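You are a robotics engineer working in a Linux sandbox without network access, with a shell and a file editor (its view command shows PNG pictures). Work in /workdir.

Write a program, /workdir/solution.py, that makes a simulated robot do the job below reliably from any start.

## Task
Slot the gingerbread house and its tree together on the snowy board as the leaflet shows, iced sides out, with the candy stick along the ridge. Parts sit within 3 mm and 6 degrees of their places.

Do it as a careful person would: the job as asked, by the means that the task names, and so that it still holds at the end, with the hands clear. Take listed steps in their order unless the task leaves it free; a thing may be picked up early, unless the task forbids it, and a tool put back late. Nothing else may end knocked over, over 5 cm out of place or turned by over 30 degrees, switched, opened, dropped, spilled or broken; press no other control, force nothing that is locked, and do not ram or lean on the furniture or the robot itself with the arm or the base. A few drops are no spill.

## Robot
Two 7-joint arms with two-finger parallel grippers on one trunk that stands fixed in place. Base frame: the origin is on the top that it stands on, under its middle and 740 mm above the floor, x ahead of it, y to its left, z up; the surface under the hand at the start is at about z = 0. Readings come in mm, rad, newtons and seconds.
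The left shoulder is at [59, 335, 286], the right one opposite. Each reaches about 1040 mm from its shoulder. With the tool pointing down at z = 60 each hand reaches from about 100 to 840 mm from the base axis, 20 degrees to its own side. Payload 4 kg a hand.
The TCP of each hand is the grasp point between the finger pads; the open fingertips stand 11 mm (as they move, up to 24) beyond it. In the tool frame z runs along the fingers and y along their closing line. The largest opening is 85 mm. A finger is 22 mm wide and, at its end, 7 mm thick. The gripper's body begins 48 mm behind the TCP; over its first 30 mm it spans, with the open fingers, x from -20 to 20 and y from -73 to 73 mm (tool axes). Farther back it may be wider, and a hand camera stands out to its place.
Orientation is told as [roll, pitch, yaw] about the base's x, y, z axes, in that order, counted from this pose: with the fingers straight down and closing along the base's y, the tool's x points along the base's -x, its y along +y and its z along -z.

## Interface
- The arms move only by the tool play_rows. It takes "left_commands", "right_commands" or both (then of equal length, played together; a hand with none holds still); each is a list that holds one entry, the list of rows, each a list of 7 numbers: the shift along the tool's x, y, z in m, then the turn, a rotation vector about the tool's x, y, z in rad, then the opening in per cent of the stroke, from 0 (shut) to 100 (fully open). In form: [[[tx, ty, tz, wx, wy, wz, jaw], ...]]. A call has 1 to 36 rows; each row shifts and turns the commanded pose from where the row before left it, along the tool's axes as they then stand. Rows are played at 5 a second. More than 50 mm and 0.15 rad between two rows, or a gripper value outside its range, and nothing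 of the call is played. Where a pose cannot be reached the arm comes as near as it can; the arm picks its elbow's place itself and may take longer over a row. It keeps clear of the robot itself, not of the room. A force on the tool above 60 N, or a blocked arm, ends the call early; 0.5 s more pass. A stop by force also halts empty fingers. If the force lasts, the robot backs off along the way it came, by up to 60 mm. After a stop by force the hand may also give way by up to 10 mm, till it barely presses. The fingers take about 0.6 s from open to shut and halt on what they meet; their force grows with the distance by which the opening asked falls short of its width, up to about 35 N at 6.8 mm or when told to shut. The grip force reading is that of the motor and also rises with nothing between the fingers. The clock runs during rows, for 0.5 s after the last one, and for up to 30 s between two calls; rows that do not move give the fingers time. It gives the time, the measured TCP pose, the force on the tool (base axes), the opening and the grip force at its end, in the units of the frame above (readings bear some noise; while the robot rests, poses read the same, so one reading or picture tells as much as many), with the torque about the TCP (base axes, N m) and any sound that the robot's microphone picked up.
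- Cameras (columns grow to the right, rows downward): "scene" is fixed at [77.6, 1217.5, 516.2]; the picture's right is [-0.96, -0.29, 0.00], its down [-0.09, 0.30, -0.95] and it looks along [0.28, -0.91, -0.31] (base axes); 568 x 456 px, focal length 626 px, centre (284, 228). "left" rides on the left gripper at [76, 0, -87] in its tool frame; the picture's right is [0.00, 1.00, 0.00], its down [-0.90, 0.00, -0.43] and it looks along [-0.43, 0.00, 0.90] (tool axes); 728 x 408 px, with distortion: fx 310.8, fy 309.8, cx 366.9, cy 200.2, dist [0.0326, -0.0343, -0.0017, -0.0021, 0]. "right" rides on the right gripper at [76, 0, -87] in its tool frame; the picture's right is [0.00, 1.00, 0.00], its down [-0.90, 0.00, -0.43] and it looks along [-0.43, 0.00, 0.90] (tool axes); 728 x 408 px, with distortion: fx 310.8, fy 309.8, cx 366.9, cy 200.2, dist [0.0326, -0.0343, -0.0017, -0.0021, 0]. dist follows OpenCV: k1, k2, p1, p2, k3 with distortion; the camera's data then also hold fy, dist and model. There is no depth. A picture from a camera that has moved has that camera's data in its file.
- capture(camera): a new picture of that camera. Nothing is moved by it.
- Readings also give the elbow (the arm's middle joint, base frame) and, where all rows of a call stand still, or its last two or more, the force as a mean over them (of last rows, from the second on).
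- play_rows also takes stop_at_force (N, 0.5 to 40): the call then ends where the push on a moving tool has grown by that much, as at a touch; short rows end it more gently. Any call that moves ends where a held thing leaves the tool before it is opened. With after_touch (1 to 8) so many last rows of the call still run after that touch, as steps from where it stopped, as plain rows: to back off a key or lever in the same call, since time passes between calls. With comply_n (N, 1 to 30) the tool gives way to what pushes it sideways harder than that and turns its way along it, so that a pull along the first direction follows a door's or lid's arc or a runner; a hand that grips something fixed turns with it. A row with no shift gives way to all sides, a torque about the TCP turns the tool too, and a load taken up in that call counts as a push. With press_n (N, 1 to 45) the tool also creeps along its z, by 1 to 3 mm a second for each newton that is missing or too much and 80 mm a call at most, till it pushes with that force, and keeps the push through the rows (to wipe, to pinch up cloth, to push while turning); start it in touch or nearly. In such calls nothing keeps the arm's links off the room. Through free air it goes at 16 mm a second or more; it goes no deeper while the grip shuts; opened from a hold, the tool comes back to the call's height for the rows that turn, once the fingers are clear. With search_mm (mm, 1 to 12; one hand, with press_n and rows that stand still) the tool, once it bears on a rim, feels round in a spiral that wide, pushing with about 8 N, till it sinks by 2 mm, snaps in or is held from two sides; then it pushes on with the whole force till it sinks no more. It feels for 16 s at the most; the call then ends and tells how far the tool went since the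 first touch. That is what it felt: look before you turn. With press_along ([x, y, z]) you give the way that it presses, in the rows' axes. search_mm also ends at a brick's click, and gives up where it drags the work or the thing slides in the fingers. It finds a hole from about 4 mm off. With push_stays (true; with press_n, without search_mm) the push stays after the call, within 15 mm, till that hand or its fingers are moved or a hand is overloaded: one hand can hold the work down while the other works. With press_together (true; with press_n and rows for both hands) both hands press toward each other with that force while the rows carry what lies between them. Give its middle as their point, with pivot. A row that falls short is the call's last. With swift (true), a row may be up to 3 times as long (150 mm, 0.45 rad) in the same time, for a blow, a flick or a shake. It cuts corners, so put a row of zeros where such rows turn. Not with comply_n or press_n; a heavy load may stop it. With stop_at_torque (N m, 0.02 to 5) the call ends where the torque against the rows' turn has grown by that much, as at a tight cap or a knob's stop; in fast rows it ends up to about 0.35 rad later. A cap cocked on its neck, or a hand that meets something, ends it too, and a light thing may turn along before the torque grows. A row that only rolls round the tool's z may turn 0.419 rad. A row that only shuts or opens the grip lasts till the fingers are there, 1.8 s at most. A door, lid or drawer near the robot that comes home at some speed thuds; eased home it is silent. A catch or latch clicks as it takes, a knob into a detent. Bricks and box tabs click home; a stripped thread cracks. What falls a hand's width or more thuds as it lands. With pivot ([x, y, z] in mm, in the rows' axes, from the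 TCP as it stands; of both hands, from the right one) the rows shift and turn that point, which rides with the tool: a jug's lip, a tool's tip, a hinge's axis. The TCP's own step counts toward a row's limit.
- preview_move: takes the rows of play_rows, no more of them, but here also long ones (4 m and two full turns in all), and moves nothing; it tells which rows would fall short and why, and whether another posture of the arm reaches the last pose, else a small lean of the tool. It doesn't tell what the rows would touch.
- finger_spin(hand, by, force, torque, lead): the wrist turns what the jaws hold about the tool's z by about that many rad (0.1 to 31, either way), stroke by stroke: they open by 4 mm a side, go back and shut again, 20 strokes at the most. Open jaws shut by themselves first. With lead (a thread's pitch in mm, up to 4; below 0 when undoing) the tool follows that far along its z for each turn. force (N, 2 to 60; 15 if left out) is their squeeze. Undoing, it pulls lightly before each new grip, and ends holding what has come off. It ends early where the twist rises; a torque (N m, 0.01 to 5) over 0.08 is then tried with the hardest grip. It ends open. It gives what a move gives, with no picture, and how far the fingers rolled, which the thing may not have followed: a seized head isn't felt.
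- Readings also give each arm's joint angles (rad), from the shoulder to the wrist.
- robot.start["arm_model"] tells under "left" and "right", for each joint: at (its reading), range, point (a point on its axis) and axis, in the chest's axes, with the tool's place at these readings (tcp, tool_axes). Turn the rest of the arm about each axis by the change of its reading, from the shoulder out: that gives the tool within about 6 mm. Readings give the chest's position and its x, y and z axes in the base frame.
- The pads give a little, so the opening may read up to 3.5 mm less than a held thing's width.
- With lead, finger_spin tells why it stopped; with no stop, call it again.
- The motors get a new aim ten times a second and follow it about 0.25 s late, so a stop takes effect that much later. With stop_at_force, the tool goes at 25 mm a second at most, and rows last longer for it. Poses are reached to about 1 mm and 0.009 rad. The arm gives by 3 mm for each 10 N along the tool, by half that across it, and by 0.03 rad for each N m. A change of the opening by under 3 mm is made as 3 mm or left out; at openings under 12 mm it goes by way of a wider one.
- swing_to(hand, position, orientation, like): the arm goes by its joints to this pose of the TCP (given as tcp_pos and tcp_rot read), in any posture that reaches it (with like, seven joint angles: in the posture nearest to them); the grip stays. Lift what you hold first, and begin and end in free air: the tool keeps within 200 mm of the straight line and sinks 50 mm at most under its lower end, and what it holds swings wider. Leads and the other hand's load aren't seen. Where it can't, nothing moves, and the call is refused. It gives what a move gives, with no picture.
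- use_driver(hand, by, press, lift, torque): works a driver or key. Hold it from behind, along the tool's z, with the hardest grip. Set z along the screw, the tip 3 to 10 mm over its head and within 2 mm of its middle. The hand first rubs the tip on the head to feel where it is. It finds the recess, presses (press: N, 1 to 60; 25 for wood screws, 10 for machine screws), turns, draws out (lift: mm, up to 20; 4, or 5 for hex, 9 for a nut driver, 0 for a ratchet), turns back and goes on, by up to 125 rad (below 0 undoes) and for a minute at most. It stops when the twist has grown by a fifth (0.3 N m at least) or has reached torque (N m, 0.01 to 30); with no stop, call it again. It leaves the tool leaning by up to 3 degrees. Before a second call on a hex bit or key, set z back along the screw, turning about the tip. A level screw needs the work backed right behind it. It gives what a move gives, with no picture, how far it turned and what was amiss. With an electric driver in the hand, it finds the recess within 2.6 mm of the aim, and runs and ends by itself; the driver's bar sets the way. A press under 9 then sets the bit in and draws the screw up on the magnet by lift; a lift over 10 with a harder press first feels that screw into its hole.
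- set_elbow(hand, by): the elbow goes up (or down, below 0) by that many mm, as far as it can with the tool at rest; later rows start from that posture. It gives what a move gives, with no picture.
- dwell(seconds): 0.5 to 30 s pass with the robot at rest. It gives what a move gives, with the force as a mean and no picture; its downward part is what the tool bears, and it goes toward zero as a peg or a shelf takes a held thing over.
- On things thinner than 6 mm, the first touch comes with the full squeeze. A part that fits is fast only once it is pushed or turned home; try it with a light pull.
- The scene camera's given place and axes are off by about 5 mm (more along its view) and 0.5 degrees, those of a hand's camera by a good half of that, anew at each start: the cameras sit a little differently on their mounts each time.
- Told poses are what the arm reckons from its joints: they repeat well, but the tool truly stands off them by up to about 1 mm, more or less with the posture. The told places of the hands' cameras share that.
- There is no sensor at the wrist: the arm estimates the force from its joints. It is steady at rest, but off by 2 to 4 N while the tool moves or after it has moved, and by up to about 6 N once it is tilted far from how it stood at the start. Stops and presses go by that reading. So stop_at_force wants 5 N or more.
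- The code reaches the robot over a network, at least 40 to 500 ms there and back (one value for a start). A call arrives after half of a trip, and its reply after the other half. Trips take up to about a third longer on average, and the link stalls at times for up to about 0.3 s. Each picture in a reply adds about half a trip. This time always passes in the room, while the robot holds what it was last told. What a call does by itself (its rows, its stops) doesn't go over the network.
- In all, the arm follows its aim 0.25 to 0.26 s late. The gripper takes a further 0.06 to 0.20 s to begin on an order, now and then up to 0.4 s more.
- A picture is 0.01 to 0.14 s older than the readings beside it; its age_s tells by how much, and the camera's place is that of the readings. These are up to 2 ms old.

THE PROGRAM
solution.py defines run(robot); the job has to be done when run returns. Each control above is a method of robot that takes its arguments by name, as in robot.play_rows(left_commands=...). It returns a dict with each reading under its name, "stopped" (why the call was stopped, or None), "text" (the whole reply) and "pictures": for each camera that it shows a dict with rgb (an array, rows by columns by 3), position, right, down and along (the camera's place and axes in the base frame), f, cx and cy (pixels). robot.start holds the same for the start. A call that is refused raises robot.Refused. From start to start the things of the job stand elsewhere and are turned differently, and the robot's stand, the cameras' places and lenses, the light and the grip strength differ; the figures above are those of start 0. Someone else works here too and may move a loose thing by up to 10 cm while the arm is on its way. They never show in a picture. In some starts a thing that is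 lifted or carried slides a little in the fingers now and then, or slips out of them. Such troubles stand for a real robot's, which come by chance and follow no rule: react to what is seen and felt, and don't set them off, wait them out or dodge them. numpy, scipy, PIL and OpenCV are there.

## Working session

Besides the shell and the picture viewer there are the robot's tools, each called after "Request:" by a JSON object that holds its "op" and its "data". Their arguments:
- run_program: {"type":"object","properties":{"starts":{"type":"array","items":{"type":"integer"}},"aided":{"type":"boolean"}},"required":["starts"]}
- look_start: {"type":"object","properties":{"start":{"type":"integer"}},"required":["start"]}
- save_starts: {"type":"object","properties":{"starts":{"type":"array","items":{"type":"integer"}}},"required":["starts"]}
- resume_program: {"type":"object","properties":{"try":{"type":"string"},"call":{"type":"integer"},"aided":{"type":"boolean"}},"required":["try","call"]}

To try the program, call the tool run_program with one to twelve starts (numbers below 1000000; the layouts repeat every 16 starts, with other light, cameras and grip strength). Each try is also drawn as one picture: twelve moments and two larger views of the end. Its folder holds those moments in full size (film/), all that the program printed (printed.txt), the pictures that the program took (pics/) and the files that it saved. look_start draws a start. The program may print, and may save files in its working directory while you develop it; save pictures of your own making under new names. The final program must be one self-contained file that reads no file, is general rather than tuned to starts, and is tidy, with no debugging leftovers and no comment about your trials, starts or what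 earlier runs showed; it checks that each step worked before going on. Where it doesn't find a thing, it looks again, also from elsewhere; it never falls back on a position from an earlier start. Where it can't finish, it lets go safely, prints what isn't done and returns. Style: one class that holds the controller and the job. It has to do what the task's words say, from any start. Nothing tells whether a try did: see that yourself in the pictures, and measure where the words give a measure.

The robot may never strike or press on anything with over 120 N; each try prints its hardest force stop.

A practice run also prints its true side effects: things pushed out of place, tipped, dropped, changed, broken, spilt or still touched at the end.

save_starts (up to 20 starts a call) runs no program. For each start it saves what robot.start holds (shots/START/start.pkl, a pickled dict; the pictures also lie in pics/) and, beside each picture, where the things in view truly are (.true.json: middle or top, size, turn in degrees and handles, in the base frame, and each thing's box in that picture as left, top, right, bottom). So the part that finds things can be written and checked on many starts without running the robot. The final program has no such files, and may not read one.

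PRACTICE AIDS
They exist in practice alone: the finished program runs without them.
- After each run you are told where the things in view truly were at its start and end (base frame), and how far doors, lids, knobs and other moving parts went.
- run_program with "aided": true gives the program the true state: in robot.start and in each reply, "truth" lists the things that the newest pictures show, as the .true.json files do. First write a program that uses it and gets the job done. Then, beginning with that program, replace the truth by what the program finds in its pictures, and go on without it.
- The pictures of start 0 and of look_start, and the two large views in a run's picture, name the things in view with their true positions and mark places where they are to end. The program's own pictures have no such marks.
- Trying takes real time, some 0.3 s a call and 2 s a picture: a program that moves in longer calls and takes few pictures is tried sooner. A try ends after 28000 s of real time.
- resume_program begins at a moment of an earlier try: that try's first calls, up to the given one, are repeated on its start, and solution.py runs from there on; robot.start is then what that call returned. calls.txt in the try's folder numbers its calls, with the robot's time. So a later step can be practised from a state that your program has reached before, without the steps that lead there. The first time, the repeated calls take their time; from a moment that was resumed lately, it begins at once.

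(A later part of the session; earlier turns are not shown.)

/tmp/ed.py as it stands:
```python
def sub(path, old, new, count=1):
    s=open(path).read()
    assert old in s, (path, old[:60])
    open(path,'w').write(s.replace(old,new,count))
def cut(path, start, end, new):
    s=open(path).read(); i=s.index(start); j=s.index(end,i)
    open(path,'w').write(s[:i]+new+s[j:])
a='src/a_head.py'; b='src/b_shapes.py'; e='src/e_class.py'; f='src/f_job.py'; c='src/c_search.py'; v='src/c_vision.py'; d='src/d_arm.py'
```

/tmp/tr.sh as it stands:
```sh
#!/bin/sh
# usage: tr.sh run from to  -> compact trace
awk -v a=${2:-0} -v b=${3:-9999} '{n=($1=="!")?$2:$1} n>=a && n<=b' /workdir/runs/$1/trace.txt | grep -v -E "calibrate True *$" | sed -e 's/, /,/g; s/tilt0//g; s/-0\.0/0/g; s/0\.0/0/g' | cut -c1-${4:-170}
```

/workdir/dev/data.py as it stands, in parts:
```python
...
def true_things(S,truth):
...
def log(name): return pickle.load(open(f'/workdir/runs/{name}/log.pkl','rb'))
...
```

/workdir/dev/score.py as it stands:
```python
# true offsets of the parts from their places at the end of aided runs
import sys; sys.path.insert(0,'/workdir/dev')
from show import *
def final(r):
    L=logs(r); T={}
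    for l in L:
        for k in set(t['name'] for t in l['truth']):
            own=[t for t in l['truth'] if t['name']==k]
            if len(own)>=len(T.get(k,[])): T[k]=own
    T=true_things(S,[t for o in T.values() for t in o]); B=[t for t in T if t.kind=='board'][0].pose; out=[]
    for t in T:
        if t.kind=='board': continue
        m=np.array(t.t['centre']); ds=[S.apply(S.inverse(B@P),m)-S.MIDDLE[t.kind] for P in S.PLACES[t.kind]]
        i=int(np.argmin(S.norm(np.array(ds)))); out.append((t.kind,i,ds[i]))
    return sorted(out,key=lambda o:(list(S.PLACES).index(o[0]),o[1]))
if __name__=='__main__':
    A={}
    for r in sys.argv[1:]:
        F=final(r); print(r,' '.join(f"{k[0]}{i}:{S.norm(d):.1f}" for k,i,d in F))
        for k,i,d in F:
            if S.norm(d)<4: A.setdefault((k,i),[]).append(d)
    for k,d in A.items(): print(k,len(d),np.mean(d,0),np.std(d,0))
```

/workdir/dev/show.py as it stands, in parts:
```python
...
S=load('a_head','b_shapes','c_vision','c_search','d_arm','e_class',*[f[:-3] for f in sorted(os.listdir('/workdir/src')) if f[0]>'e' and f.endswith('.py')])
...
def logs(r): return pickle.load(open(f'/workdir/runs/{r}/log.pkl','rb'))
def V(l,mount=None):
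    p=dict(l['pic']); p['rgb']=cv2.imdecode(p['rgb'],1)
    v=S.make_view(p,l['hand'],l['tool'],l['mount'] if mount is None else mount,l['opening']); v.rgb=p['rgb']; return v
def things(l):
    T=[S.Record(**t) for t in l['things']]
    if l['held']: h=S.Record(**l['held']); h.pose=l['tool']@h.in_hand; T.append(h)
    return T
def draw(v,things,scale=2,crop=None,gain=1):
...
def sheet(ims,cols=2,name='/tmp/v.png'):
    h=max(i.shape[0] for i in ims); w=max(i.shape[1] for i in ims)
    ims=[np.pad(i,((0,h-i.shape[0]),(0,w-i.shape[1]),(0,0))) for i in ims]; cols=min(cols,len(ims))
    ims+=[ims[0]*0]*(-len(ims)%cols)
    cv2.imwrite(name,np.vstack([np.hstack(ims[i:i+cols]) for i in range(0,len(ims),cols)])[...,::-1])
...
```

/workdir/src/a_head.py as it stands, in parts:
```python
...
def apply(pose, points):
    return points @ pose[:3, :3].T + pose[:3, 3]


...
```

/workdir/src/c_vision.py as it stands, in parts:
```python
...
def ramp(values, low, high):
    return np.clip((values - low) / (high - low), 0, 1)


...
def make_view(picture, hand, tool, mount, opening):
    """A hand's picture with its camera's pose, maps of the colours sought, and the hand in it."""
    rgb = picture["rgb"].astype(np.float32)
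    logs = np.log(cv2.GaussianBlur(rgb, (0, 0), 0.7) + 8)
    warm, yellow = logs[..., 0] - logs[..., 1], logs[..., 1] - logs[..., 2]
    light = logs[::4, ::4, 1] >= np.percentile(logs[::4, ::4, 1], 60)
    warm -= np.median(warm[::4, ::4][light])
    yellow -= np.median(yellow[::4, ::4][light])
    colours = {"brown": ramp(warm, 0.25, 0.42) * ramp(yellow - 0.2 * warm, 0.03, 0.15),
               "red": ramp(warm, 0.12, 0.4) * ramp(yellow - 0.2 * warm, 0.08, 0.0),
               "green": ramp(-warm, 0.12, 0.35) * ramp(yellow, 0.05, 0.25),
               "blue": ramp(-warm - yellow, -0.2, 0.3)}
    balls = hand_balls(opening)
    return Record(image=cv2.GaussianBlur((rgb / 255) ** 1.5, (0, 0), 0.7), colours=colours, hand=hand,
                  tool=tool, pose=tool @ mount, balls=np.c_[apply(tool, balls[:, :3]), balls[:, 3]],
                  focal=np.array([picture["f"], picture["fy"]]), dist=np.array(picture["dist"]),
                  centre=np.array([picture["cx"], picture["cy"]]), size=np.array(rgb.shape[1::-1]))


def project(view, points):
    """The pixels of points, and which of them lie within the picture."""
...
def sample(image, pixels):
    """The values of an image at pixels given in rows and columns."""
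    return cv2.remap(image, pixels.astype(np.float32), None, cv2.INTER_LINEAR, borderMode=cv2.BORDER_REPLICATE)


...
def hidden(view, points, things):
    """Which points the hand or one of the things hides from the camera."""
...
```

Request:
{"op": "run_program", "data": {"starts": [24,29,25,26,27,30], "aided": true}}

```text
start 24: the program ran to its end; ended at 422 s after 289 calls; force stops 0; side effects: none; picture: runs/015_start24/film.png
truly, at the start (base frame, mm): snowy cake board middle [468.0, 3.0, 11.0], turned -114.0 degrees; gingerbread side wall middle [668.0, -124.0, 38.0], turned 135.0 degrees; gingerbread gable middle [559.0, -233.0, 62.0], turned 135.0 degrees; gingerbread roof middle [764.0, -228.0, 18.0], turned 111.0 degrees; short biscuit tree middle [615.0, -177.0, 40.0], turned 135.0 degrees; gingerbread side wall middle [346.0, 203.0, 38.0], turned 133.0 degrees; gingerbread gable middle [233.0, 97.0, 62.0], turned 133.0 degrees; gingerbread roof middle [227.0, 272.0, 18.0], turned 133.0 degrees; tall biscuit tree middle [291.0, 152.0, 51.0], turned 133.0 degrees; candy stick middle [137.0, 192.0, 25.0], turned -138.0 degrees; first gingerbread board middle [654.0, -223.0, 10.0], turned 135.0 degrees; gingerbread leaflet middle [263.0, -227.0, 133.0], turned 146.0 degrees; second gingerbread board middle [247.0, 192.0, 12.0], turned 133.0 degrees
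truly, at the end (base frame, mm): snowy cake board middle [468.0, 3.0, 11.0], turned -114.0 degrees; gingerbread side wall middle [464.0, -6.0, 44.0], turned -24.0 degrees; gingerbread gable middle [446.0, 52.0, 68.0], turned -115.0 degrees; gingerbread roof middle [464.0, -4.0, 99.0], turned -114.0 degrees; short biscuit tree middle [395.0, -60.0, 46.0], turned 156.0 degrees; gingerbread side wall middle [501.0, 76.0, 44.0], turned 156.0 degrees; gingerbread gable middle [519.0, 19.0, 68.0], turned 66.0 degrees; gingerbread roof middle [500.0, 74.0, 99.0], turned 66.0 degrees; tall biscuit tree middle [396.0, -60.0, 57.0], turned 66.0 degrees; candy stick middle [483.0, 35.0, 127.0], turned 66.0 degrees; gingerbread leaflet middle [263.0, -227.0, 133.0], turned 146.0 degrees
The house and its tree are built.

start 29: the program ran to its end; ended at 412 s after 267 calls; force stops 0; side effects: none; picture: runs/015_start29/film.png
truly, at the start (base frame, mm): snowy cake board middle [452.0, 19.0, 11.0], turned -127.0 degrees; gingerbread side wall middle [661.0, -134.0, 38.0], turned 136.0 degrees; gingerbread gable middle [552.0, -245.0, 62.0], turned 136.0 degrees; gingerbread roof middle [710.0, -277.0, 18.0], turned -41.0 degrees; short biscuit tree middle [608.0, -187.0, 40.0], turned 136.0 degrees; gingerbread side wall middle [336.0, 209.0, 38.0], turned 135.0 degrees; gingerbread gable middle [226.0, 99.0, 62.0], turned 135.0 degrees; gingerbread roof middle [214.0, 274.0, 18.0], turned 135.0 degrees; tall biscuit tree middle [283.0, 156.0, 51.0], turned 135.0 degrees; candy stick middle [127.0, 191.0, 25.0], turned -136.0 degrees; gingerbread leaflet middle [262.0, -222.0, 133.0], turned 144.0 degrees; first gingerbread board middle [648.0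, -233.0, 10.0], turned 136.0 degrees; second gingerbread board middle [237.0, 194.0, 12.0], turned 135.0 degrees
truly, at the end (base frame, mm): snowy cake board middle [452.0, 19.0, 11.0], turned -127.0 degrees; gingerbread side wall middle [446.0, 12.0, 44.0], turned -37.0 degrees; gingerbread gable middle [442.0, 72.0, 68.0], turned -127.0 degrees; gingerbread roof middle [447.0, 14.0, 99.0], turned 53.0 degrees; short biscuit tree middle [368.0, -27.0, 46.0], turned 143.0 degrees; gingerbread side wall middle [500.0, 83.0, 44.0], turned 143.0 degrees; gingerbread gable middle [506.0, 24.0, 68.0], turned 53.0 degrees; gingerbread roof middle [500.0, 82.0, 99.0], turned 53.0 degrees; tall biscuit tree middle [367.0, -28.0, 57.0], turned 52.0 degrees; candy stick middle [474.0, 47.0, 127.0], turned -127.0 degrees; gingerbread leaflet middle [262.0, -222.0, 133.0], turned 144.0 degrees
The house and its tree are built.

start 25: the program ran to its end; ended at 506 s after 295 calls; force stops 0; side effects: none; picture: runs/015_start25/film.png
truly, at the start (base frame, mm): snowy cake board middle [484.0, -46.0, 11.0], turned 135.0 degrees; gingerbread side wall middle [702.0, -166.0, 38.0], turned 130.0 degrees; gingerbread gable middle [584.0, -266.0, 62.0], turned 130.0 degrees; gingerbread roof middle [756.0, -293.0, 18.0], turned 130.0 degrees; short biscuit tree middle [645.0, -214.0, 40.0], turned 130.0 degrees; gingerbread side wall middle [377.0, 186.0, 38.0], turned 138.0 degrees; gingerbread gable middle [272.0, 72.0, 62.0], turned 138.0 degrees; gingerbread roof middle [215.0, 240.0, 18.0], turned 41.0 degrees; tall biscuit tree middle [326.0, 131.0, 51.0], turned 138.0 degrees; candy stick middle [169.0, 159.0, 25.0], turned -132.0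 degrees; gingerbread leaflet middle [279.0, -220.0, 133.0], turned 134.0 degrees; second gingerbread board middle [279.0, 168.0, 12.0], turned 138.0 degrees; first gingerbread board middle [680.0, -264.0, 10.0], turned 130.0 degrees
truly, at the end (base frame, mm): snowy cake board middle [484.0, -46.0, 11.0], turned 135.0 degrees; gingerbread side wall middle [541.0, -102.0, 44.0], turned 45.0 degrees; gingerbread gable middle [538.0, -42.0, 68.0], turned 135.0 degrees; gingerbread roof middle [540.0, -101.0, 99.0], turned 135.0 degrees; short biscuit tree middle [450.0, 45.0, 46.0], turned 45.0 degrees; gingerbread side wall middle [477.0, -39.0, 44.0], turned -135.0 degrees; gingerbread gable middle [481.0, -99.0, 68.0], turned -45.0 degrees; gingerbread roof middle [479.0, -41.0, 99.0], turned -45.0 degrees; tall biscuit tree middle [450.0, 45.0, 57.0], turned 135.0 degrees; candy stick middle [509.0, -71.0, 127.0], turned -45.0 degrees; gingerbread leaflet middle [279.0, -220.0, 133.0], turned 134.0 degrees
The house and its tree are built.

start 26: the program ran to its end; ended at 353 s after 270 calls; force stops 0; side effects: none; picture: runs/015_start26/film.png
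truly, at the start (base frame, mm): snowy cake board middle [473.0, 7.0, 11.0], turned 129.0 degrees; gingerbread side wall middle [668.0, -124.0, 38.0], turned 135.0 degrees; gingerbread gable middle [559.0, -233.0, 62.0], turned 135.0 degrees; gingerbread roof middle [743.0, -254.0, 18.0], turned 135.0 degrees; short biscuit tree middle [615.0, -177.0, 40.0], turned 135.0 degrees; gingerbread side wall middle [336.0, 209.0, 38.0], turned 135.0 degrees; gingerbread gable middle [226.0, 99.0, 62.0], turned 135.0 degrees; gingerbread roof middle [214.0, 274.0, 18.0], turned 135.0 degrees; tall biscuit tree middle [283.0, 156.0, 51.0], turned 135.0 degrees; candy stick middle [127.0, 191.0, 25.0], turned -136.0 degrees; gingerbread leaflet middle [250.0, -188.0, 133.0], turned 142.0 degrees; first gingerbread board middle [654.0, -223.0, 10.0], turned 135.0 degrees; second gingerbread board middle [237.0, 194.0, 12.0], turned 135.0 degrees
truly, at the end (base frame, mm): snowy cake board middle [473.0, 7.0, 11.0], turned 129.0 degrees; gingerbread side wall middle [523.0, -56.0, 44.0], turned 39.0 degrees; gingerbread gable middle [526.0, 4.0, 68.0], turned 129.0 degrees; gingerbread roof middle [522.0, -54.0, 99.0], turned 129.0 degrees; short biscuit tree middle [449.0, 100.0, 46.0], turned -141.0 degrees; gingerbread side wall middle [467.0, 14.0, 44.0], turned -141.0 degrees; gingerbread gable middle [464.0, -46.0, 68.0], turned -51.0 degrees; gingerbread roof middle [468.0, 13.0, 99.0], turned 129.0 degrees; tall biscuit tree middle [449.0, 100.0, 57.0], turned 129.0 degrees; candy stick middle [496.0, -20.0, 127.0], turned 131.0 degrees
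The house and its tree are built.

start 27: the program ran to its end; ended at 366 s after 242 calls; force stops 0; side effects: none; picture: runs/015_start27/film.png
truly, at the start (base frame, mm): snowy cake board middle [465.0, 10.0, 11.0], turned 135.0 degrees; gingerbread side wall middle [673.0, -133.0, 38.0], turned 128.0 degrees; gingerbread gable middle [551.0, -229.0, 62.0], turned 128.0 degrees; gingerbread roof middle [723.0, -262.0, 18.0], turned 128.0 degrees; short biscuit tree middle [614.0, -180.0, 40.0], turned 128.0 degrees; gingerbread side wall middle [336.0, 209.0, 38.0], turned 135.0 degrees; gingerbread gable middle [226.0, 99.0, 62.0], turned 135.0 degrees; gingerbread roof middle [214.0, 274.0, 18.0], turned 135.0 degrees; tall biscuit tree middle [283.0, 156.0, 51.0], turned 135.0 degrees; candy stick middle [127.0, 191.0, 25.0], turned -136.0 degrees; gingerbread leaflet middle [240.0, -242.0, 133.0], turned 144.0 degrees; second gingerbread board middle [237.0, 194.0, 12.0], turned 135.0 degrees; first gingerbread board middle [647.0, -230.0, 10.0], turned 128.0 degrees
truly, at the end (base frame, mm): snowy cake board middle [465.0, 10.0, 11.0], turned 135.0 degrees; gingerbread side wall middle [521.0, -46.0, 44.0], turned 45.0 degrees; gingerbread gable middle [517.0, 14.0, 68.0], turned 136.0 degrees; gingerbread roof middle [520.0, -45.0, 99.0], turned 136.0 degrees; short biscuit tree middle [430.0, 100.0, 46.0], turned -135.0 degrees; gingerbread side wall middle [457.0, 17.0, 44.0], turned -135.0 degrees; gingerbread gable middle [461.0, -43.0, 68.0], turned -45.0 degrees; gingerbread roof middle [458.0, 15.0, 99.0], turned 136.0 degrees; tall biscuit tree middle [429.0, 101.0, 57.0], turned 136.0 degrees; candy stick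 middle [489.0, -15.0, 127.0], turned -45.0 degrees; gingerbread leaflet middle [240.0, -242.0, 133.0], turned 144.0 degrees
The house and its tree are built.

start 30: the program ran to its end; ended at 418 s after 255 calls; force stops 0; side effects: none; picture: runs/015_start30/film.png
truly, at the start (base frame, mm): snowy cake board middle [423.0, -31.0, 11.0], turned 130.0 degrees; gingerbread side wall middle [666.0, -135.0, 38.0], turned 135.0 degrees; gingerbread gable middle [556.0, -245.0, 62.0], turned 135.0 degrees; gingerbread roof middle [731.0, -257.0, 18.0], turned 135.0 degrees; short biscuit tree middle [613.0, -188.0, 40.0], turned 135.0 degrees; gingerbread side wall middle [336.0, 209.0, 38.0], turned 135.0 degrees; gingerbread gable middle [226.0, 99.0, 62.0], turned 135.0 degrees; gingerbread roof middle [214.0, 274.0, 18.0], turned 135.0 degrees; tall biscuit tree middle [283.0, 156.0, 51.0], turned 135.0 degrees; candy stick middle [127.0, 191.0, 25.0], turned -136.0 degrees; gingerbread leaflet middle [257.0, -180.0, 133.0], turned 134.0 degrees; first gingerbread board middle [652.0, -234.0, 10.0], turned 135.0 degrees; second gingerbread board middle [237.0, 194.0, 12.0], turned 135.0 degrees
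truly, at the end (base frame, mm): snowy cake board middle [423.0, -31.0, 11.0], turned 130.0 degrees; gingerbread side wall middle [475.0, -91.0, 44.0], turned 40.0 degrees; gingerbread gable middle [476.0, -31.0, 68.0], turned 131.0 degrees; gingerbread roof middle [473.0, -90.0, 99.0], turned 130.0 degrees; short biscuit tree middle [397.0, 63.0, 46.0], turned -140.0 degrees; gingerbread side wall middle [417.0, -23.0, 44.0], turned -140.0 degrees; gingerbread gable middle [415.0, -83.0, 68.0], turned -50.0 degrees; gingerbread roof middle [214.0, 274.0, 18.0], turned 135.0 degrees; tall biscuit tree middle [397.0, 63.0, 57.0], turned 130.0 degrees; candy stick middle [127.0, 191.0, 25.0], turned -133.0 degrees
Not in place: roof, candy
```

```bash
cd /workdir; python3 dev/score.py 015_start24 015_start29 015_start25 015_start26 015_start27 015_start30; /tmp/tr.sh 015_start30 100 420 170 | grep -v -E "squeeze|close_in" | head -50
```

```text
015_start24 w0:0.2 w1:0.5 g0:0.9 g1:0.4 r0:1.4 r1:1.1 c0:0.8 s0:1.3 t0:1.2
015_start29 w0:1.0 w1:0.2 g0:1.3 g1:1.5 r0:1.4 r1:2.1 c0:0.9 s0:0.9 t0:0.8
015_start25 w0:0.1 w1:0.7 g0:1.1 g1:0.6 r0:1.0 r1:1.6 c0:0.4 s0:0.5 t0:0.5
015_start26 w0:0.8 w1:0.9 g0:1.0 g1:0.7 r0:1.0 r1:1.3 c0:1.0 s0:0.6 t0:0.6
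015_start27 w0:0.9 w1:0.8 g0:1.2 g1:0.5 r0:2.0 r1:1.0 c0:0.8 s0:1.2 t0:2.1
015_start30 w0:0.5 w1:1.4 g0:1.1 g1:0.6 r0:371.5 r1:1.0 c0:416.9 s0:0.9 t0:0.9
('wall', 0) 6 [-0.03  0.21  0.  ] [0.45 0.48 0.  ]
('wall', 1) 6 [0.15 0.16 0.  ] [0.69 0.42 0.  ]
('gable', 0) 6 [-0.2  -0.07 -0.25] [0.89 0.58 0.  ]
('gable', 1) 6 [ 0.35 -0.   -0.25] [0.61 0.32 0.  ]
('roof', 0) 5 [ 0.8  -0.05 -0.57] [0.43 0.85 0.36]
('roof', 1) 6 [ 1.16  0.   -0.26] [0.45 0.42 0.38]
('candy', 0) 5 [ 0.25  0.28 -0.1 ] [0.63 0.33 0.  ]
('short tree', 0) 6 [-0.01  0.1   0.  ] [0.72 0.61 0.  ]
('tall tree', 0) 6 [0.3  0.11 0.  ] [0.96 0.53 0.  ]
100 164.4 look_at_load  gable s0.79 err[-0.9,-1.4,1.6]  moved[0.3,0,2.4,0.1,0.2,-0.2] o6.7
100 164.4 bring True board s0.97 err[-0.7,-1.5,0] 
   ! 101 170.2 stopped in row 21 (right hand): the force on the tool changed by as much as was asked; the commanded pose now lies on the row's line,as far along as the to
103 171.5 look_at_load  gable s0.87 err[-1.7,-0.9,2.1]  moved[0,0,2.4,-0.1,-0.2,-0.2] o6.7
103 171.5 slot_in True off[-0.2,0,1.8,-0.1,-0.6,0.4] f[0.1,-1.5,1.8]
108 179.4 check True gable s0.87 err[-1.7,-0.5,0.2]  place 0 off[0,0,0,0,0,0]
108 179.4 next_plan  gable right place 1 cost 7 grip [0,0,94.0,0,0,179.1]
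122 204.8 look_at_load  gable s0.83 err[1.1,0.4,2.2]  moved[0,0.1,2.5,0.1,0.2,-0.2] o6.7
125 207.8 look_at_load  gable s0.78 err[0.7,0.7,2.8]  moved[-0.1,0,2.4,0,0,-0.2] o6.7
125 207.8 bring True board s0.89 err[-1.2,-1.7,0] 
   ! 126 213.3 stopped in row 21 (right hand): the force on the tool changed by as much as was asked; the commanded pose now lies on the row's line,as far along as the to
128 214.6 look_at_load  gable s0.85 err[1.6,0.9,2.8] tilt1 moved[0,-0.1,3.0,-0.3,0,-0.3] o6.7
128 214.6 slot_in True off[0,0.9,2.6,-0.5,-0.1,-0.3] f[-0.3,-0.4,0.3]
133 222.4 check True gable s0.79 err[1.6,1.3,0.2]  place 1 off[0,0,0,0,0,0]
133 222.4 next_plan  roof right place 1 cost 4 grip [0,0,32.3,0,0,-89.5]
145 242.6 look_at_load  roof s0.86 err[-1.1,-0.6,-0.2] tilt40 moved[-0.1,0,0.2,-1.1,-0.2,0] o21.6
148 245.6 look_at_load  roof s0.90 err[-1.4,0.4,-0.4] tilt40 moved[-0.2,0.1,0.2,-0.9,-0.4,0] o21.6
148 245.6 bring True board s0.96 err[-1.5,-0.9,0] 
151 250.6 look_at_load  roof s0.87 err[-1.4,-0.3,-0.4] tilt40 moved[-0.1,0,0.1,-1.5,-1.1,0.3] o21.6
151 250.6 slot_in True off[0,0.5,-1.4,-1.2,-0.9,0.3] f[2.7,-2.1,1.2]
156 257.9 check True roof s0.89 err[0.6,1.5,1.7] tilt40 place 1 off[0,0,0,0,0,0]
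156 257.9 next_plan  short tree right place 0 cost 5 grip [0,0,56.0,0,0,179.1]
170 281.5 look_at_load  short tree s0.68 err[1.0,-0.3,1.4] tilt1 moved[0.2,-0.1,1.6,-0.5,-0.1,-0.3] o6.7
173 284.8 look_at_load  short tree s0.67 err[1.0,-0.7,-0.5]  moved[-0.2,-0.1,-0.2,-0.5,0.1,-0.3] o6.7
173 284.8 bring True board s0.99 err[-1.2,-1.2,0] 
176 291.0 look_at_load  short tree s0.57 err[0.7,-0.3,0.2]  moved[-0.3,0,1.0,-0.4,0.2,-0.1] o6.7
176 291.0 slot_in True off[-0.4,0.6,0.2,0.3,0.3,0.2] f[-0.1,-1.8,4.3]
181 298.4 check True short tree s0.90 err[-0.9,0.8,0]  place 0 off[0,0,0,0,0,0]
181 298.4 next_plan  tall tree right place 0 cost 2 grip [0,0,90.5,0,0,0]
193 315.7 look_at_load  tall tree s0.71 err[-1.0,0.5,-4.9]  moved[-1.3,0.2,-5.0,0.2,-0.1,-0.2] o6.7
196 318.5 look_at_load  tall tree s0.78 err[0.8,0.8,0.4]  moved[-0.1,0.1,-0.2,0,0,-0.1] o6.7
196 318.5 bring True board s0.93 err[-0.9,-1.0,0] 
199 327.4 look_at_load  tall tree s0.77 err[0.7,0.4,-0.8]  moved[0,0.1,-0.3,0.2,0.1,-0.2] o6.7
199 327.4 slot_in True off[-0.7,0.2,-0.8,0.3,0.2,0.2] f[-1.0,-2.2,2.6]
204 335.0 check True tall tree s0.91 err[-1.3,-0.3,0]  place 0 off[0,0,0,0,0,0]
204 335.0 next_plan  None
213 349.2 take_stock False board s0.97 err[-1.8,-1.6,0] ; candy s0.71 err[12.9,-4.2,0] tilt90 missing ['roof']
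217 354.3 take_stock False board s0.98 err[-1.6,-1.5,0] ; candy s0.71 err[5.6,-3.5,0] tilt90 missing ['roof']
221 359.6 take_stock False board s0.96 err[-1.6,-1.4,0] ; candy s0.71 err[-3.3,-3.0,0] tilt90 missing ['roof']
225 366.2 take_stock False board s0.96 err[-2.1,-1.3,0] ; candy s0.71 err[-2.0,-2.9,0] tilt90 missing ['roof']
229 372.9 take_stock False board s0.96 err[-1.9,-1.3,0] ; candy s0.71 err[-1.7,-2.3,0] tilt90 missing ['roof']
229 372.9 next_plan  None
237 385.1 take_stock False board s0.95 err[-2.2,-1.9,0] ; candy s0.71 err[-2.3,-2.6,0] tilt90 missing ['roof']
241 390.1 take_stock False board s0.96 err[-1.9,-1.8,0] ; candy s0.71 err[-1.4,-2.7,0] tilt90 missing ['roof']
245 395.1 take_stock False board s0.97 err[-1.9,-1.5,0] ; candy s0.71 err[-1.2,-2.7,0] tilt90 missing ['roof']
249 401.7 take_stock False board s0.97 err[-2.1,-1.6,0] ; candy s0.71 err[-1.2,-2.7,0] tilt90 missing ['roof']
253 408.2 take_stock False board s0.96 err[-2.1,-1.6,0] ; candy s0.71 err[-1.3,-2.3,0] tilt90 missing ['roof']
```

```bash
cd /workdir; for r in 24 29 25 26 27; do echo == $r; /tmp/tr.sh 015_start$r 0 999 170 | grep -E "False|!|take_stock|next_plan" | cut -c1-150; done
```

```text
== 24
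8 7.7 take_stock True board s0.98 err[1.5,-3.3,0] ; wall s0.93 err[2.7,2.1,0] ; tall tree s0.84 err[-2.3,-2.3,0] ; gable s0.83 err[3.1,2.0,0.3] ; shor
8 7.7 next_plan  wall right place 1 cost 4 grip [0,0,52.0,0,0,179.1]
44 65.1 next_plan  wall right place 0 cost 6 grip [0,0,52.0,0,0,179.1]
67 100.6 next_plan  gable right place 1 cost 4 grip [0,0,94.0,0,0,0]
90 135.4 next_plan  gable right place 0 cost 5 grip [0,0,94.0,0,0,0]
113 171.8 next_plan  roof right place 0 cost 8 grip [0,0,32.3,0,0,-59.7]
137 206.2 next_plan  roof right place 1 cost 22 grip [-4.6,0,34.7,0,-27.9,0]
164 244.9 next_plan  candy right place 0 cost 5 grip [0,0,18.5,0,0,0]
187 276.1 next_plan  short tree right place 0 cost 4 grip [0,0,56.0,0,0,179.1]
219 319.6 take_stock True board s0.99 err[-0.4,-0.4,0] ; tall tree s0.84 err[-1.3,0,0] ; short tree s0.77 err[-0.2,-0.1,-0.2] tilt5 missing []
219 319.6 check False short tree s0.77 err[-0.2,-0.1,-0.2] tilt5 place None off[1.6,0,1.8,0.1,5.3,0.3]
228 331.3 take_stock True board s0.98 err[-0.4,-0.3,0] ; tall tree s0.84 err[-0.2,-0.5,0] ; short tree s0.77 err[-0.1,-0.2,0.2] tilt5 missing []
228 331.3 next_plan  short tree right place 0 cost 3 grip [0,0,56.0,0,0,0]
256 370.8 next_plan  tall tree right place 0 cost 4 grip [0,0,90.5,0,0,0]
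279 404.6 next_plan  None
288 416.4 take_stock True board s0.98 err[0,0,0]  missing []
== 29
8 6.7 take_stock True board s0.98 err[-0.5,2.2,0] ; wall s0.94 err[-2.0,0.1,0] ; gable s0.86 err[-2.1,-0.3,0.3] ; tall tree s0.86 err[-2.1,0.4,0] ; ga
8 6.7 next_plan  wall left place 1 cost 4 grip [0,0,52.0,0,0,179.1]
   ! 37 54.8 stopped in row 17 (left hand): the force on the tool changed by as much as was asked; the commanded pose now lies on the row's line,as fa
44 63.3 next_plan  wall right place 0 cost 14 grip [0,0,52.0,0,0,179.1]
80 124.7 next_plan  gable right place 1 cost 5 grip [0,0,94.0,0,0,0]
103 158.7 next_plan  gable right place 0 cost 5 grip [0,0,94.0,0,0,0]
   ! 119 187.0 stopped in row 22 (right hand): the force on the tool changed by as much as was asked; the commanded pose now lies on the row's line,as
126 195.4 next_plan  roof right place 0 cost 11 grip [0,0,32.3,0,0,89.5]
132 203.7 close_in False roof s0.48 err[53.0,44.8,0.1] 
141 215.9 take_stock True board s0.99 err[-0.7,-0.5,0] ; tall tree s0.86 err[-2.1,0.4,0] ; short tree s0.83 err[0.2,0.3,0] ; roof s0.79 err[-1.6,0.4,0
141 215.9 next_plan  roof right place 0 cost 12 grip [0,0,32.3,0,0,-89.5]
164 256.1 next_plan  roof right place 1 cost 26 grip [-4.6,0,34.7,0,-27.9,0]
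188 290.1 next_plan  candy right place 0 cost 4 grip [0,0,18.5,0,0,0]
211 323.0 next_plan  short tree right place 0 cost 4 grip [0,0,56.0,0,0,0]
234 356.3 next_plan  tall tree right place 0 cost 5 grip [0,0,90.5,0,0,0]
   ! 250 385.8 stopped in row 31 (right hand): the force on the tool changed by as much as was asked; the commanded pose now lies on the row's line,as
257 394.5 next_plan  None
266 406.4 take_stock True board s0.97 err[-0.4,0.3,0]  missing []
== 25
10 14.5 take_stock True board s0.97 err[-1.0,0,0] ; wall s0.90 err[-0.2,0,0] ; tall tree s0.89 err[0.5,0.2,0] ; gable s0.85 err[-0.8,-0.3,0.3] ; short
10 14.5 next_plan  wall right place 1 cost 4 grip [0,0,52.0,0,0,179.1]
47 83.0 next_plan  wall right place 0 cost 5 grip [0,0,52.0,0,0,0]
70 122.0 next_plan  gable right place 0 cost 3 grip [0,0,94.0,0,0,0]
   ! 86 151.1 stopped in row 21 (right hand): the force on the tool changed by as much as was asked; the commanded pose now lies on the row's line,as 
93 160.5 next_plan  gable right place 1 cost 7 grip [0,0,94.0,0,0,0]
   ! 112 198.3 stopped in row 22 (right hand): the force on the tool changed by as much as was asked; the commanded pose now lies on the row's line,as
119 208.2 next_plan  roof right place 1 cost 5 grip [0,0,32.3,0,0,179.1]
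   ! 135 236.2 stopped in row 11 (right hand): the force on the tool changed by as much as was asked; the commanded pose now lies on the row's line,as
137 237.6 slot_in False off[-0.4,0.2,2.8,5.2,0.7,0.4] f[0.2,0.1,1.0]
161 278.9 next_plan  roof right place 0 cost 6 grip [0,0,32.3,0,0,-119.4]
   ! 183 316.3 stopped in row 8 (right hand): the force on the tool changed by as much as was asked; the commanded pose now lies on the row's line,as 
185 317.7 slot_in False off[-1.0,1.0,12.5,-2.2,1.2,-1.0] f[-1.1,0.4,0]
209 357.7 next_plan  candy right place 0 cost 6 grip [0,0,18.5,0,0,0]
234 401.6 next_plan  short tree right place 0 cost 4 grip [0,0,56.0,0,0,179.1]
260 445.0 next_plan  tall tree right place 0 cost 3 grip [0,0,90.5,0,0,179.1]
285 487.6 next_plan  None
294 501.4 take_stock True board s0.97 err[-1.0,-0.3,0]  missing []
== 26
8 5.5 take_stock True board s1.00 err[-1.9,-0.2,0] ; wall s0.96 err[-1.2,-0.2,0] ; roof s0.94 err[-0.7,-0.4,0] ; short tree s0.88 err[2.0,0.6,0] ; gab
8 5.5 next_plan  wall right place 1 cost 5 grip [0,0,52.0,0,0,179.1]
44 57.5 next_plan  wall right place 0 cost 5 grip [0,0,52.0,0,0,0]
   ! 62 82.1 stopped in row 18 (right hand): the force on the tool changed by as much as was asked; the commanded pose now lies on the row's line,as f
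69 89.7 next_plan  gable right place 0 cost 3 grip [0,0,94.0,0,0,0]
   ! 85 113.0 stopped in row 22 (right hand): the force on the tool changed by as much as was asked; the commanded pose now lies on the row's line,as 
92 120.5 next_plan  gable right place 1 cost 7 grip [0,0,94.0,0,0,0]
117 155.3 next_plan  roof right place 1 cost 5 grip [0,0,32.3,0,0,-149.2]
   ! 133 176.9 stopped in row 10 (right hand): the force on the tool changed by as much as was asked; the commanded pose now lies on the row's line,as
135 178.0 slot_in False off[0.1,-1.0,4.9,2.0,1.0,0] f[0.4,1.2,-3.2]
159 208.6 next_plan  roof right place 0 cost 7 grip [0,0,32.3,0,0,89.5]
182 238.8 next_plan  candy right place 0 cost 6 grip [0,0,18.5,0,0,0]
214 276.1 take_stock True board s0.92 err[-0.6,-0.1,0] ; short tree s0.88 err[2.0,-0.3,0] ; tall tree s0.81 err[-0.1,-0.4,0]  missing []
214 276.1 next_plan  short tree right place 0 cost 4 grip [0,0,56.0,0,0,179.1]
237 307.7 next_plan  tall tree right place 0 cost 3 grip [0,0,90.5,0,0,179.1]
260 338.2 next_plan  None
269 348.3 take_stock True board s0.97 err[-0.7,-0.1,0]  missing []
== 27
8 6.8 take_stock True board s0.98 err[1.1,2.7,0] ; wall s0.94 err[1.4,3.1,0] ; short tree s0.87 err[-0.4,-1.6,0] ; gable s0.84 err[1.3,2.4,0.3] ; tall
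8 6.8 next_plan  wall right place 1 cost 4 grip [0,0,52.0,0,0,179.1]
47 71.6 next_plan  wall right place 0 cost 5 grip [0,0,52.0,0,0,0]
70 107.0 next_plan  gable right place 0 cost 3 grip [0,0,94.0,0,0,0]
93 140.1 next_plan  gable right place 1 cost 7 grip [0,0,94.0,0,0,0]
116 178.2 next_plan  roof right place 0 cost 4 grip [0,0,32.3,0,0,89.5]
139 213.0 next_plan  roof right place 1 cost 5 grip [0,0,32.3,0,0,-59.7]
163 247.0 next_plan  candy right place 0 cost 6 grip [0,0,18.5,0,0,0]
186 279.8 next_plan  short tree right place 0 cost 5 grip [0,0,56.0,0,0,179.1]
209 313.5 next_plan  tall tree right place 0 cost 2 grip [0,0,90.5,0,0,0]
232 348.4 next_plan  None
241 360.3 take_stock True board s0.96 err[1.6,0.7,0]  missing []
```

```bash
cd /workdir; /tmp/tr.sh 015_start30 0 40 400 | head -12; python3 - <<'EOF'
import sys; sys.path.insert(0,'/workdir/dev')
from show import *
L=logs('015_start30')
ims=[]
for l in L[:12]:
    if l['hand']=='left' and l['tag']=='survey':
        v=V(l); ims.append(draw(v,things(l)))
        if len(ims) in (1,5):
            ims.append((np.dstack([v.colours['brown'],v.colours['red'],v.colours['green']])*255).astype(np.uint8))
sheet([ims[0],ims[1],ims[5],ims[6]])
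EOF
```

```text
8 7.4 take_stock False board s0.98 err[-1.8,1.5,0] ; wall s0.90 err[-1.7,1.6,0] ; tall tree s0.85 err[1.5,-1.6,0] ; gable s0.84 err[-2.0,2.2,0.2] ; short tree s0.84 err[2.2,-2.7,0] ; gable s0.82 err[-0.9,0.6,0.3] ; wall s0.78 err[-2.1,2.3,0] ; candy s0.71 err[32.5,1.2,0] tilt90; roof s0.69 err[-3.2,3.1,0]  missing ['roof']
12 14.4 take_stock False board s0.97 err[-0.5,1.3,0] ; wall s0.90 err[-0.6,1.1,0] ; tall tree s0.85 err[0.3,-1.1,0] ; gable s0.84 err[-0.9,2.2,0.3] ; short tree s0.84 err[1.1,-2.6,0] ; gable s0.82 err[0.3,0,0.3] ; wall s0.78 err[-1.2,2.1,0] ; candy s0.71 err[34.1,0.7,0] tilt90; roof s0.69 err[-1.9,3.0,0]  missing ['roof']
16 19.8 take_stock False board s0.97 err[-0.4,1.1,0] ; wall s0.90 err[-0.4,1.0,0] ; tall tree s0.85 err[0,-1.1,0] ; gable s0.84 err[-1.1,1.8,0.3] ; short tree s0.84 err[1.2,-2.2,0] ; gable s0.82 err[0.1,0.5,0.3] ; wall s0.78 err[-1.2,1.7,0] ; candy s0.71 err[33.9,0.6,0] tilt90; roof s0.69 err[-2.2,2.6,0]  missing ['roof']
20 26.9 take_stock False board s0.97 err[-0.4,1.0,0] ; wall s0.90 err[-0.3,0.9,0] ; tall tree s0.85 err[0,-1.1,0] ; gable s0.84 err[-0.7,1.7,0.3] ; short tree s0.84 err[1.1,-2.2,0] ; gable s0.82 err[0,0.6,0.3] ; wall s0.78 err[-1.0,1.7,0] ; candy s0.71 err[33.7,0.4,0] tilt90; roof s0.69 err[-2.0,2.6,0]  missing ['roof']
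24 34.0 take_stock False board s0.97 err[-0.1,0.8,0] ; wall s0.90 err[-0.2,0.8,0] ; tall tree s0.85 err[-0.1,-0.9,0] ; gable s0.84 err[-0.4,1.3,0.3] ; short tree s0.84 err[0.6,-1.8,0] ; gable s0.82 err[0.2,0.3,0.3] ; wall s0.78 err[-0.5,1.6,0] ; candy s0.71 err[34.0,0.3,0] tilt90; roof s0.69 err[-1.6,2.2,0]  missing ['roof']
24 34.0 next_plan  wall right place 1 cost 5 grip [0,0,52.0,0,0,179.1]
37 60 calibrate True right [76.0,0.2,-88.7] board s0.99 err[-1.2,-1.6,0] 
```

View /tmp/v.png

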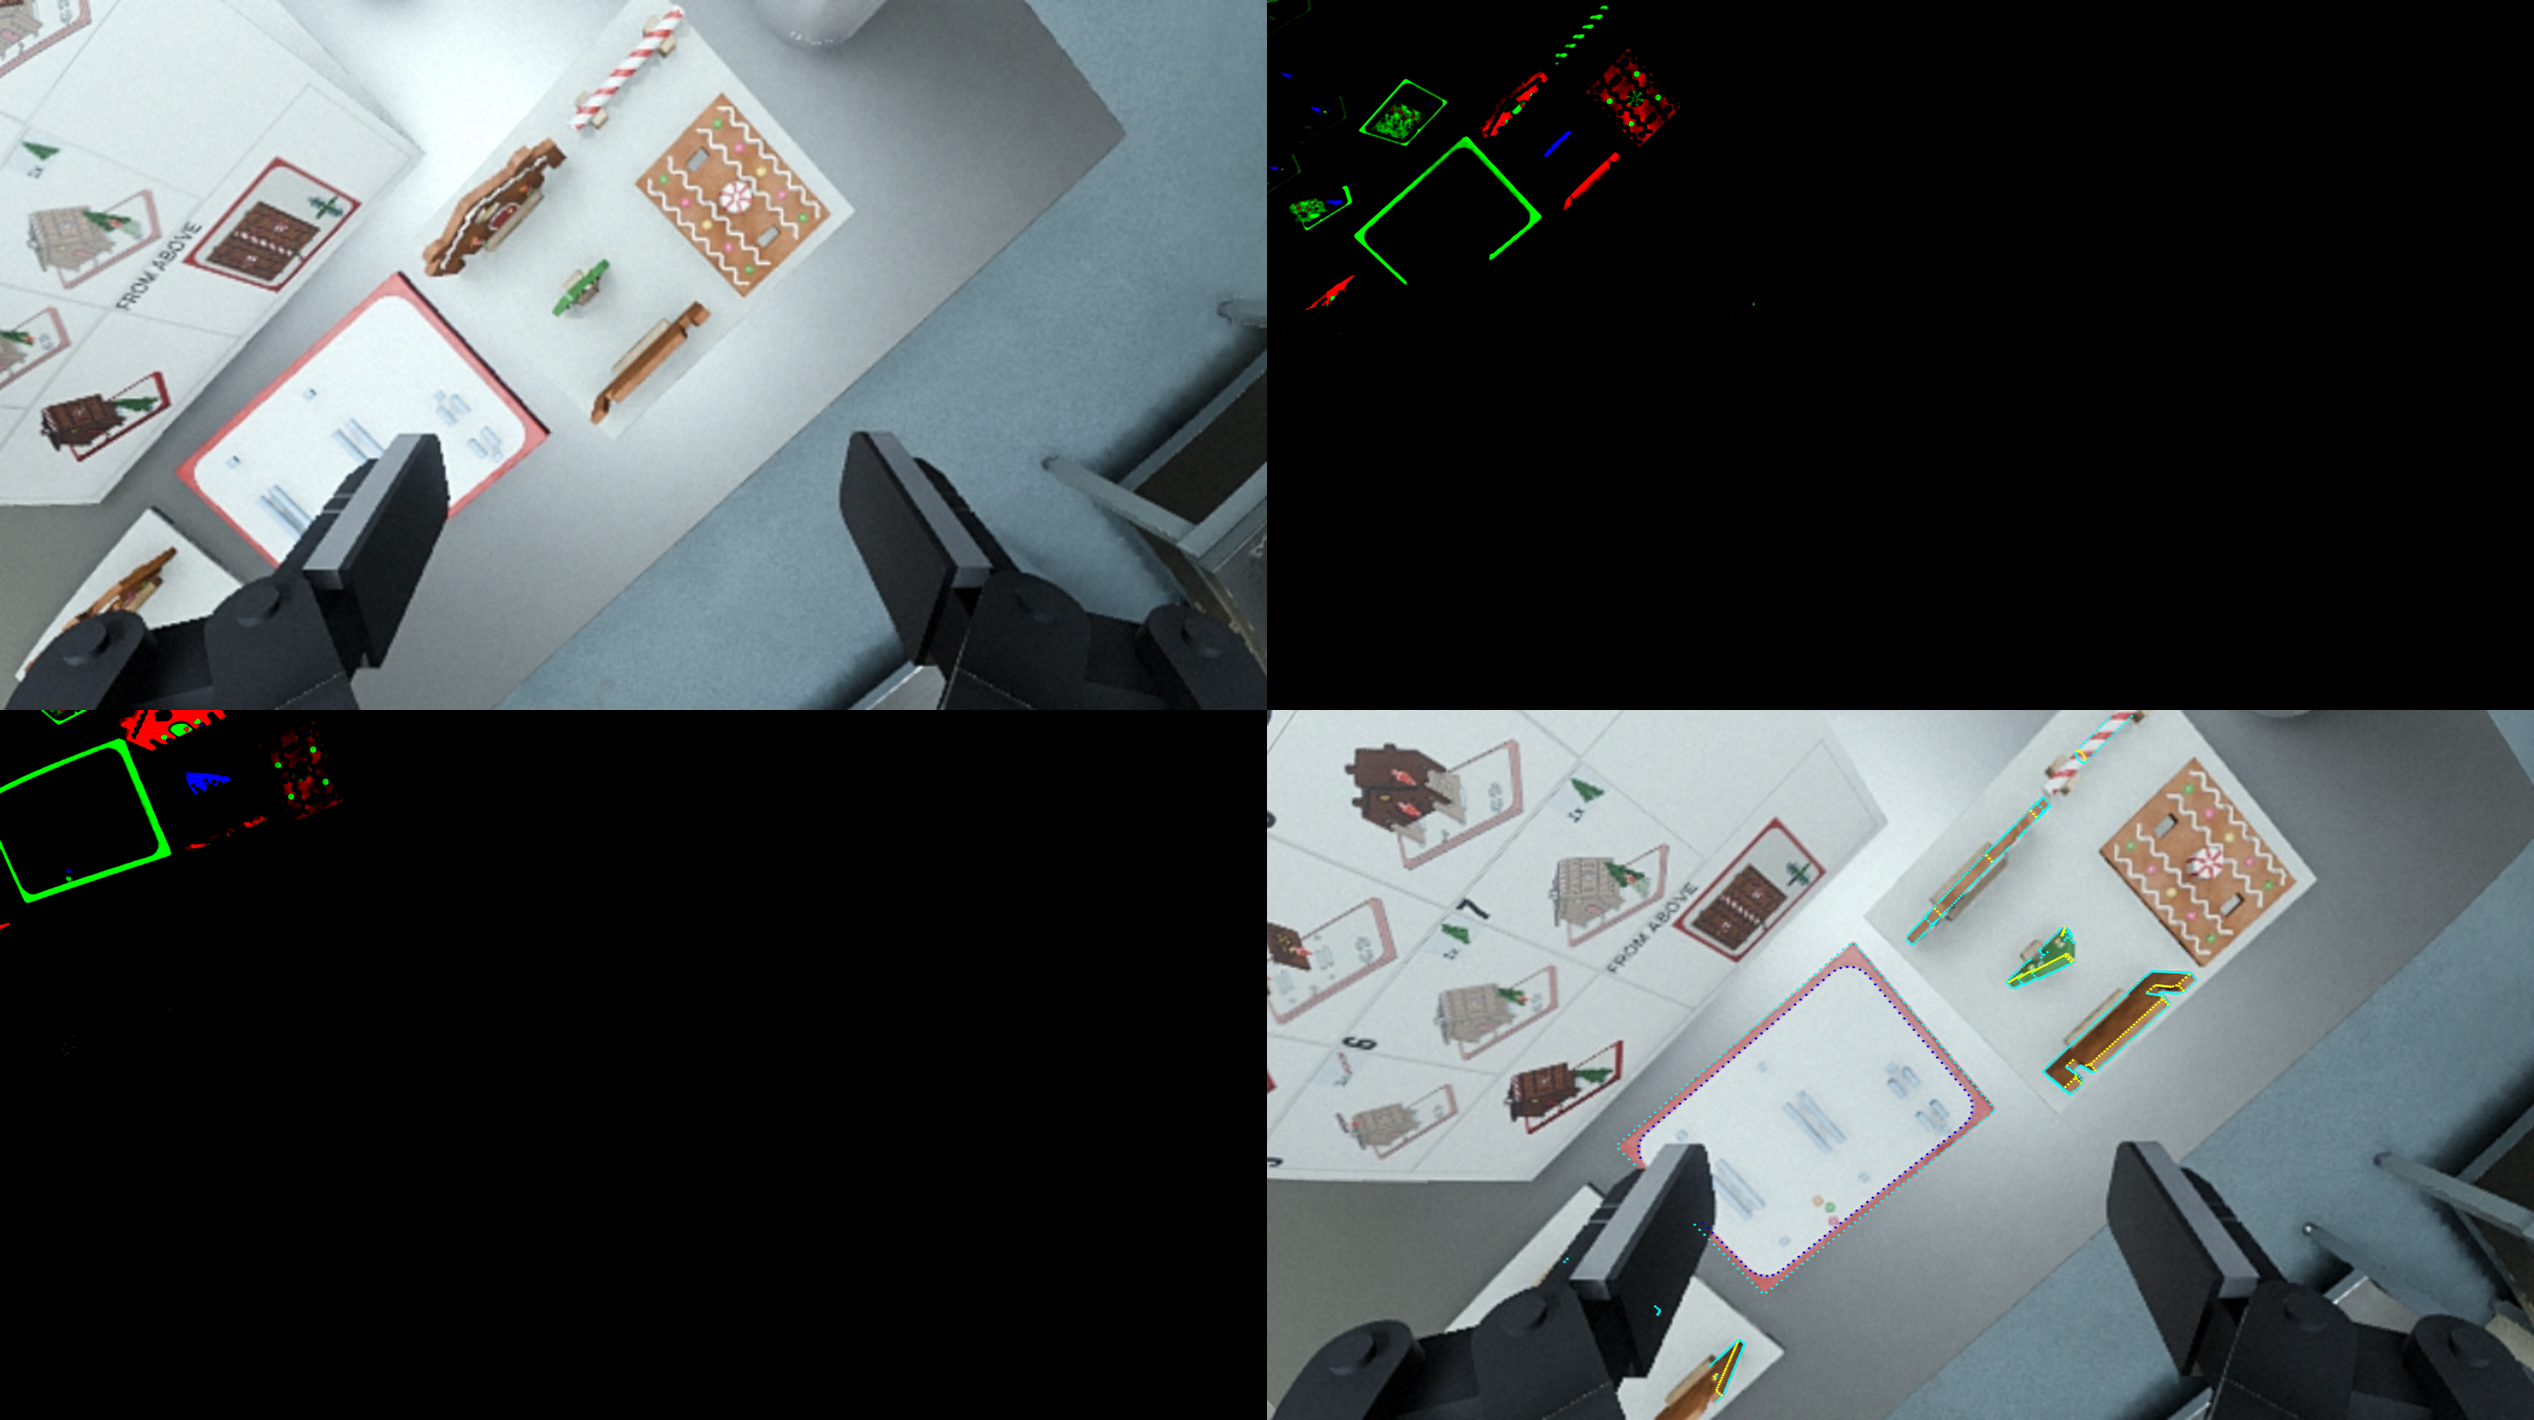

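```bash
cd /workdir; cat dev/data.py; cat > /tmp/t14.py <<'EOF'
import sys,glob; sys.path.insert(0,'/workdir/dev')
from show import *
def chans(rgb):
    logs=np.log(cv2.GaussianBlur(rgb.astype(np.float32),(0,0),.7)+8)
    warm,yellow=logs[...,0]-logs[...,1],logs[...,1]-logs[...,2]
    light=logs[::4,::4,1]>=np.percentile(logs[::4,::4,1],60)
    w0,y0=np.median(warm[::4,::4][light]),np.median(yellow[::4,::4][light])
    return warm-w0,yellow-y0,np.exp(logs[...,1])-8,w0,y0
pts=np.array([(x,y,7.6) for x in np.arange(-42,43,4) for y in np.arange(-58,59,4)])
for r in sorted(glob.glob('runs/01[2-9]*/log.pkl')):
    r=r.split('/')[1]; L=logs(r); out=[]
    for l in [l for l in L if l['tag']=='survey'][:4]+[l for l in L if l['tag']=='look_round'][:2]:
        v=V(l); w,y,g,w0,y0=chans(v.rgb); T=true_things(S,l['truth'])
        for t in T:
            if t.kind=='roof':
                P=S.apply(t.pose,pts); px,ok=S.project(v,P); ok&=~S.hidden(v,P,[o for o in T if o is not t])
                if ok.sum()>300:
                    W,Yl,G=[S.sample(c,px[None])[0][ok] for c in (w,y,g)]; k=W>np.percentile(W,45)
                    out.append((np.median(W[k]),np.median(Yl[k]),np.median(G[k])))
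    out.sort(); print(r,' | '.join(f'{a:.2f} {b:.2f} g{c:.0f}' for a,b,c in out[:2]+out[-1:]))
EOF
python3 /tmp/t14.py
```

```text
import sys,pickle,json,numpy as np,cv2,importlib.util,time
sys.path.insert(0,'/workdir/dev')
from geo import rect,save,tile,proj
def load(*parts):
    import types
    m=types.ModuleType('S'); exec(compile(''.join(open(f'/workdir/src/{p}.py').read() for p in parts),'S','exec'),m.__dict__); return m
NAMES={'snowy cake board':'board','gingerbread side wall':'wall','gingerbread gable':'gable','gingerbread roof':'roof','short biscuit tree':'short tree','tall biscuit tree':'tall tree','candy stick':'candy'}
def true_things(S,truth):
    out=[]
    for t in truth:
        k=NAMES.get(t['name'])
        if not k: continue
        c=np.array(t['centre']); yaw=t['yaw']*S.DEG
        if k=='candy': P=S.shift(*c)@S.turn(S.Z*(yaw+np.pi/2))
        elif k=='board': P=S.shift(c[0],c[1],0)@S.turn(S.Z*yaw)
        elif k=='roof': P=S.shift(*c)@S.turn(S.Z*yaw)@S.turn(S.Y*t['tilt']*S.DEG)@S.shift(z=-10)
        else: P=S.shift(*c)@S.turn(S.Z*yaw)@S.shift(z=-t['size'][2]/2)
        out.append(S.Record(kind=k,pose=P,t=t))
    return out
def log(name): return pickle.load(open(f'/workdir/runs/{name}/log.pkl','rb'))
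def shots(n):
    st=pickle.load(open(f'/workdir/shots/{n}/start.pkl','rb')); seen={}
    for c in ['scene','left','right']:
        for t in json.load(open(f'/workdir/shots/{n}/pics/000_{c}.true.json'))['things']: seen[(t['name'],tuple(t['centre']))]=t
    return st,list(seen.values())
012_start16 0.36 0.29 g114 | 0.36 0.29 g126 | 0.41 0.38 g106
012_start17 0.34 0.29 g128 | 0.35 0.32 g130 | 0.39 0.37 g106
012_start18 0.31 0.22 g152 | 0.33 0.25 g132 | 0.37 0.31 g127
012_start19 0.35 0.27 g126 | 0.36 0.30 g113 | 0.45 0.42 g100
012_start20 0.41 0.35 g104 | 0.41 0.36 g102 | 0.44 0.40 g87
012_start21 0.44 0.43 g99 | 0.44 0.40 g106 | 0.50 0.50 g101
012_start22 0.32 0.25 g126 | 0.32 0.26 g132 | 0.38 0.32 g118
012_start23 0.39 0.33 g106 | 0.40 0.36 g121 | 0.41 0.37 g97
013_start16 0.36 0.29 g126 | 0.36 0.29 g115 | 0.42 0.38 g106
013_start17 0.34 0.30 g128 | 0.35 0.32 g131 | 0.39 0.37 g106
014_start24 0.39 0.33 g112 | 0.40 0.32 g101 | 0.44 0.38 g98
014_start28 0.32 0.22 g129 | 0.34 0.25 g141 | 0.39 0.33 g114
014_start29 0.36 0.28 g126 | 0.38 0.32 g113 | 0.45 0.39 g112
015_start24 0.39 0.32 g109 | 0.39 0.33 g113 | 0.44 0.39 g97
015_start25 0.32 0.23 g128 | 0.37 0.30 g105 | 0.39 0.33 g118
015_start26 0.43 0.41 g97 | 0.45 0.43 g98 | 0.46 0.45 g85
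015_start27 0.35 0.27 g114 | 0.36 0.27 g118 | 0.40 0.32 g98
015_start29 0.38 0.32 g113 | 0.38 0.32 g101 | 0.45 0.40 g114
015_start30 0.31 0.24 g142 | 0.35 0.28 g114 | 0.37 0.31 g109
```

```bash
cd /workdir; cat > /tmp/e2.py <<'EOF'
exec(open('/tmp/ed.py').read())
sub(v,'''    colours = {"brown": ramp(warm, 0.25, 0.42) * ramp(yellow - 0.2 * warm, 0.03, 0.15),''','''    glare = 0.1 * ramp(logs[..., 1], 4.6, 5.0)               # bright light washes the colours out
    colours = {"brown": ramp(warm + glare, 0.24, 0.39) * ramp(yellow - 0.2 * warm, 0.03, 0.13),''')
EOF
python3 /tmp/e2.py; python3 - <<'EOF'
import sys; sys.path.insert(0,'/workdir/dev')
from show import *
ims=[]
for r in ['015_start30','012_start21','012_start18']:
    L=logs(r)
    for l in [[l for l in L if l['tag']=='survey' and l['hand']=='left'][1],[l for l in L if l['tag']=='close_in'][0]]:
        v=V(l); c=(slice(0,408),slice(100,580))
        ims+= [v.rgb[c],(np.dstack([v.colours['brown'],v.colours['red'],v.colours['green']])*255).astype(np.uint8)[c]]
sheet(ims,4)
EOF
```

```text
(no output)
```

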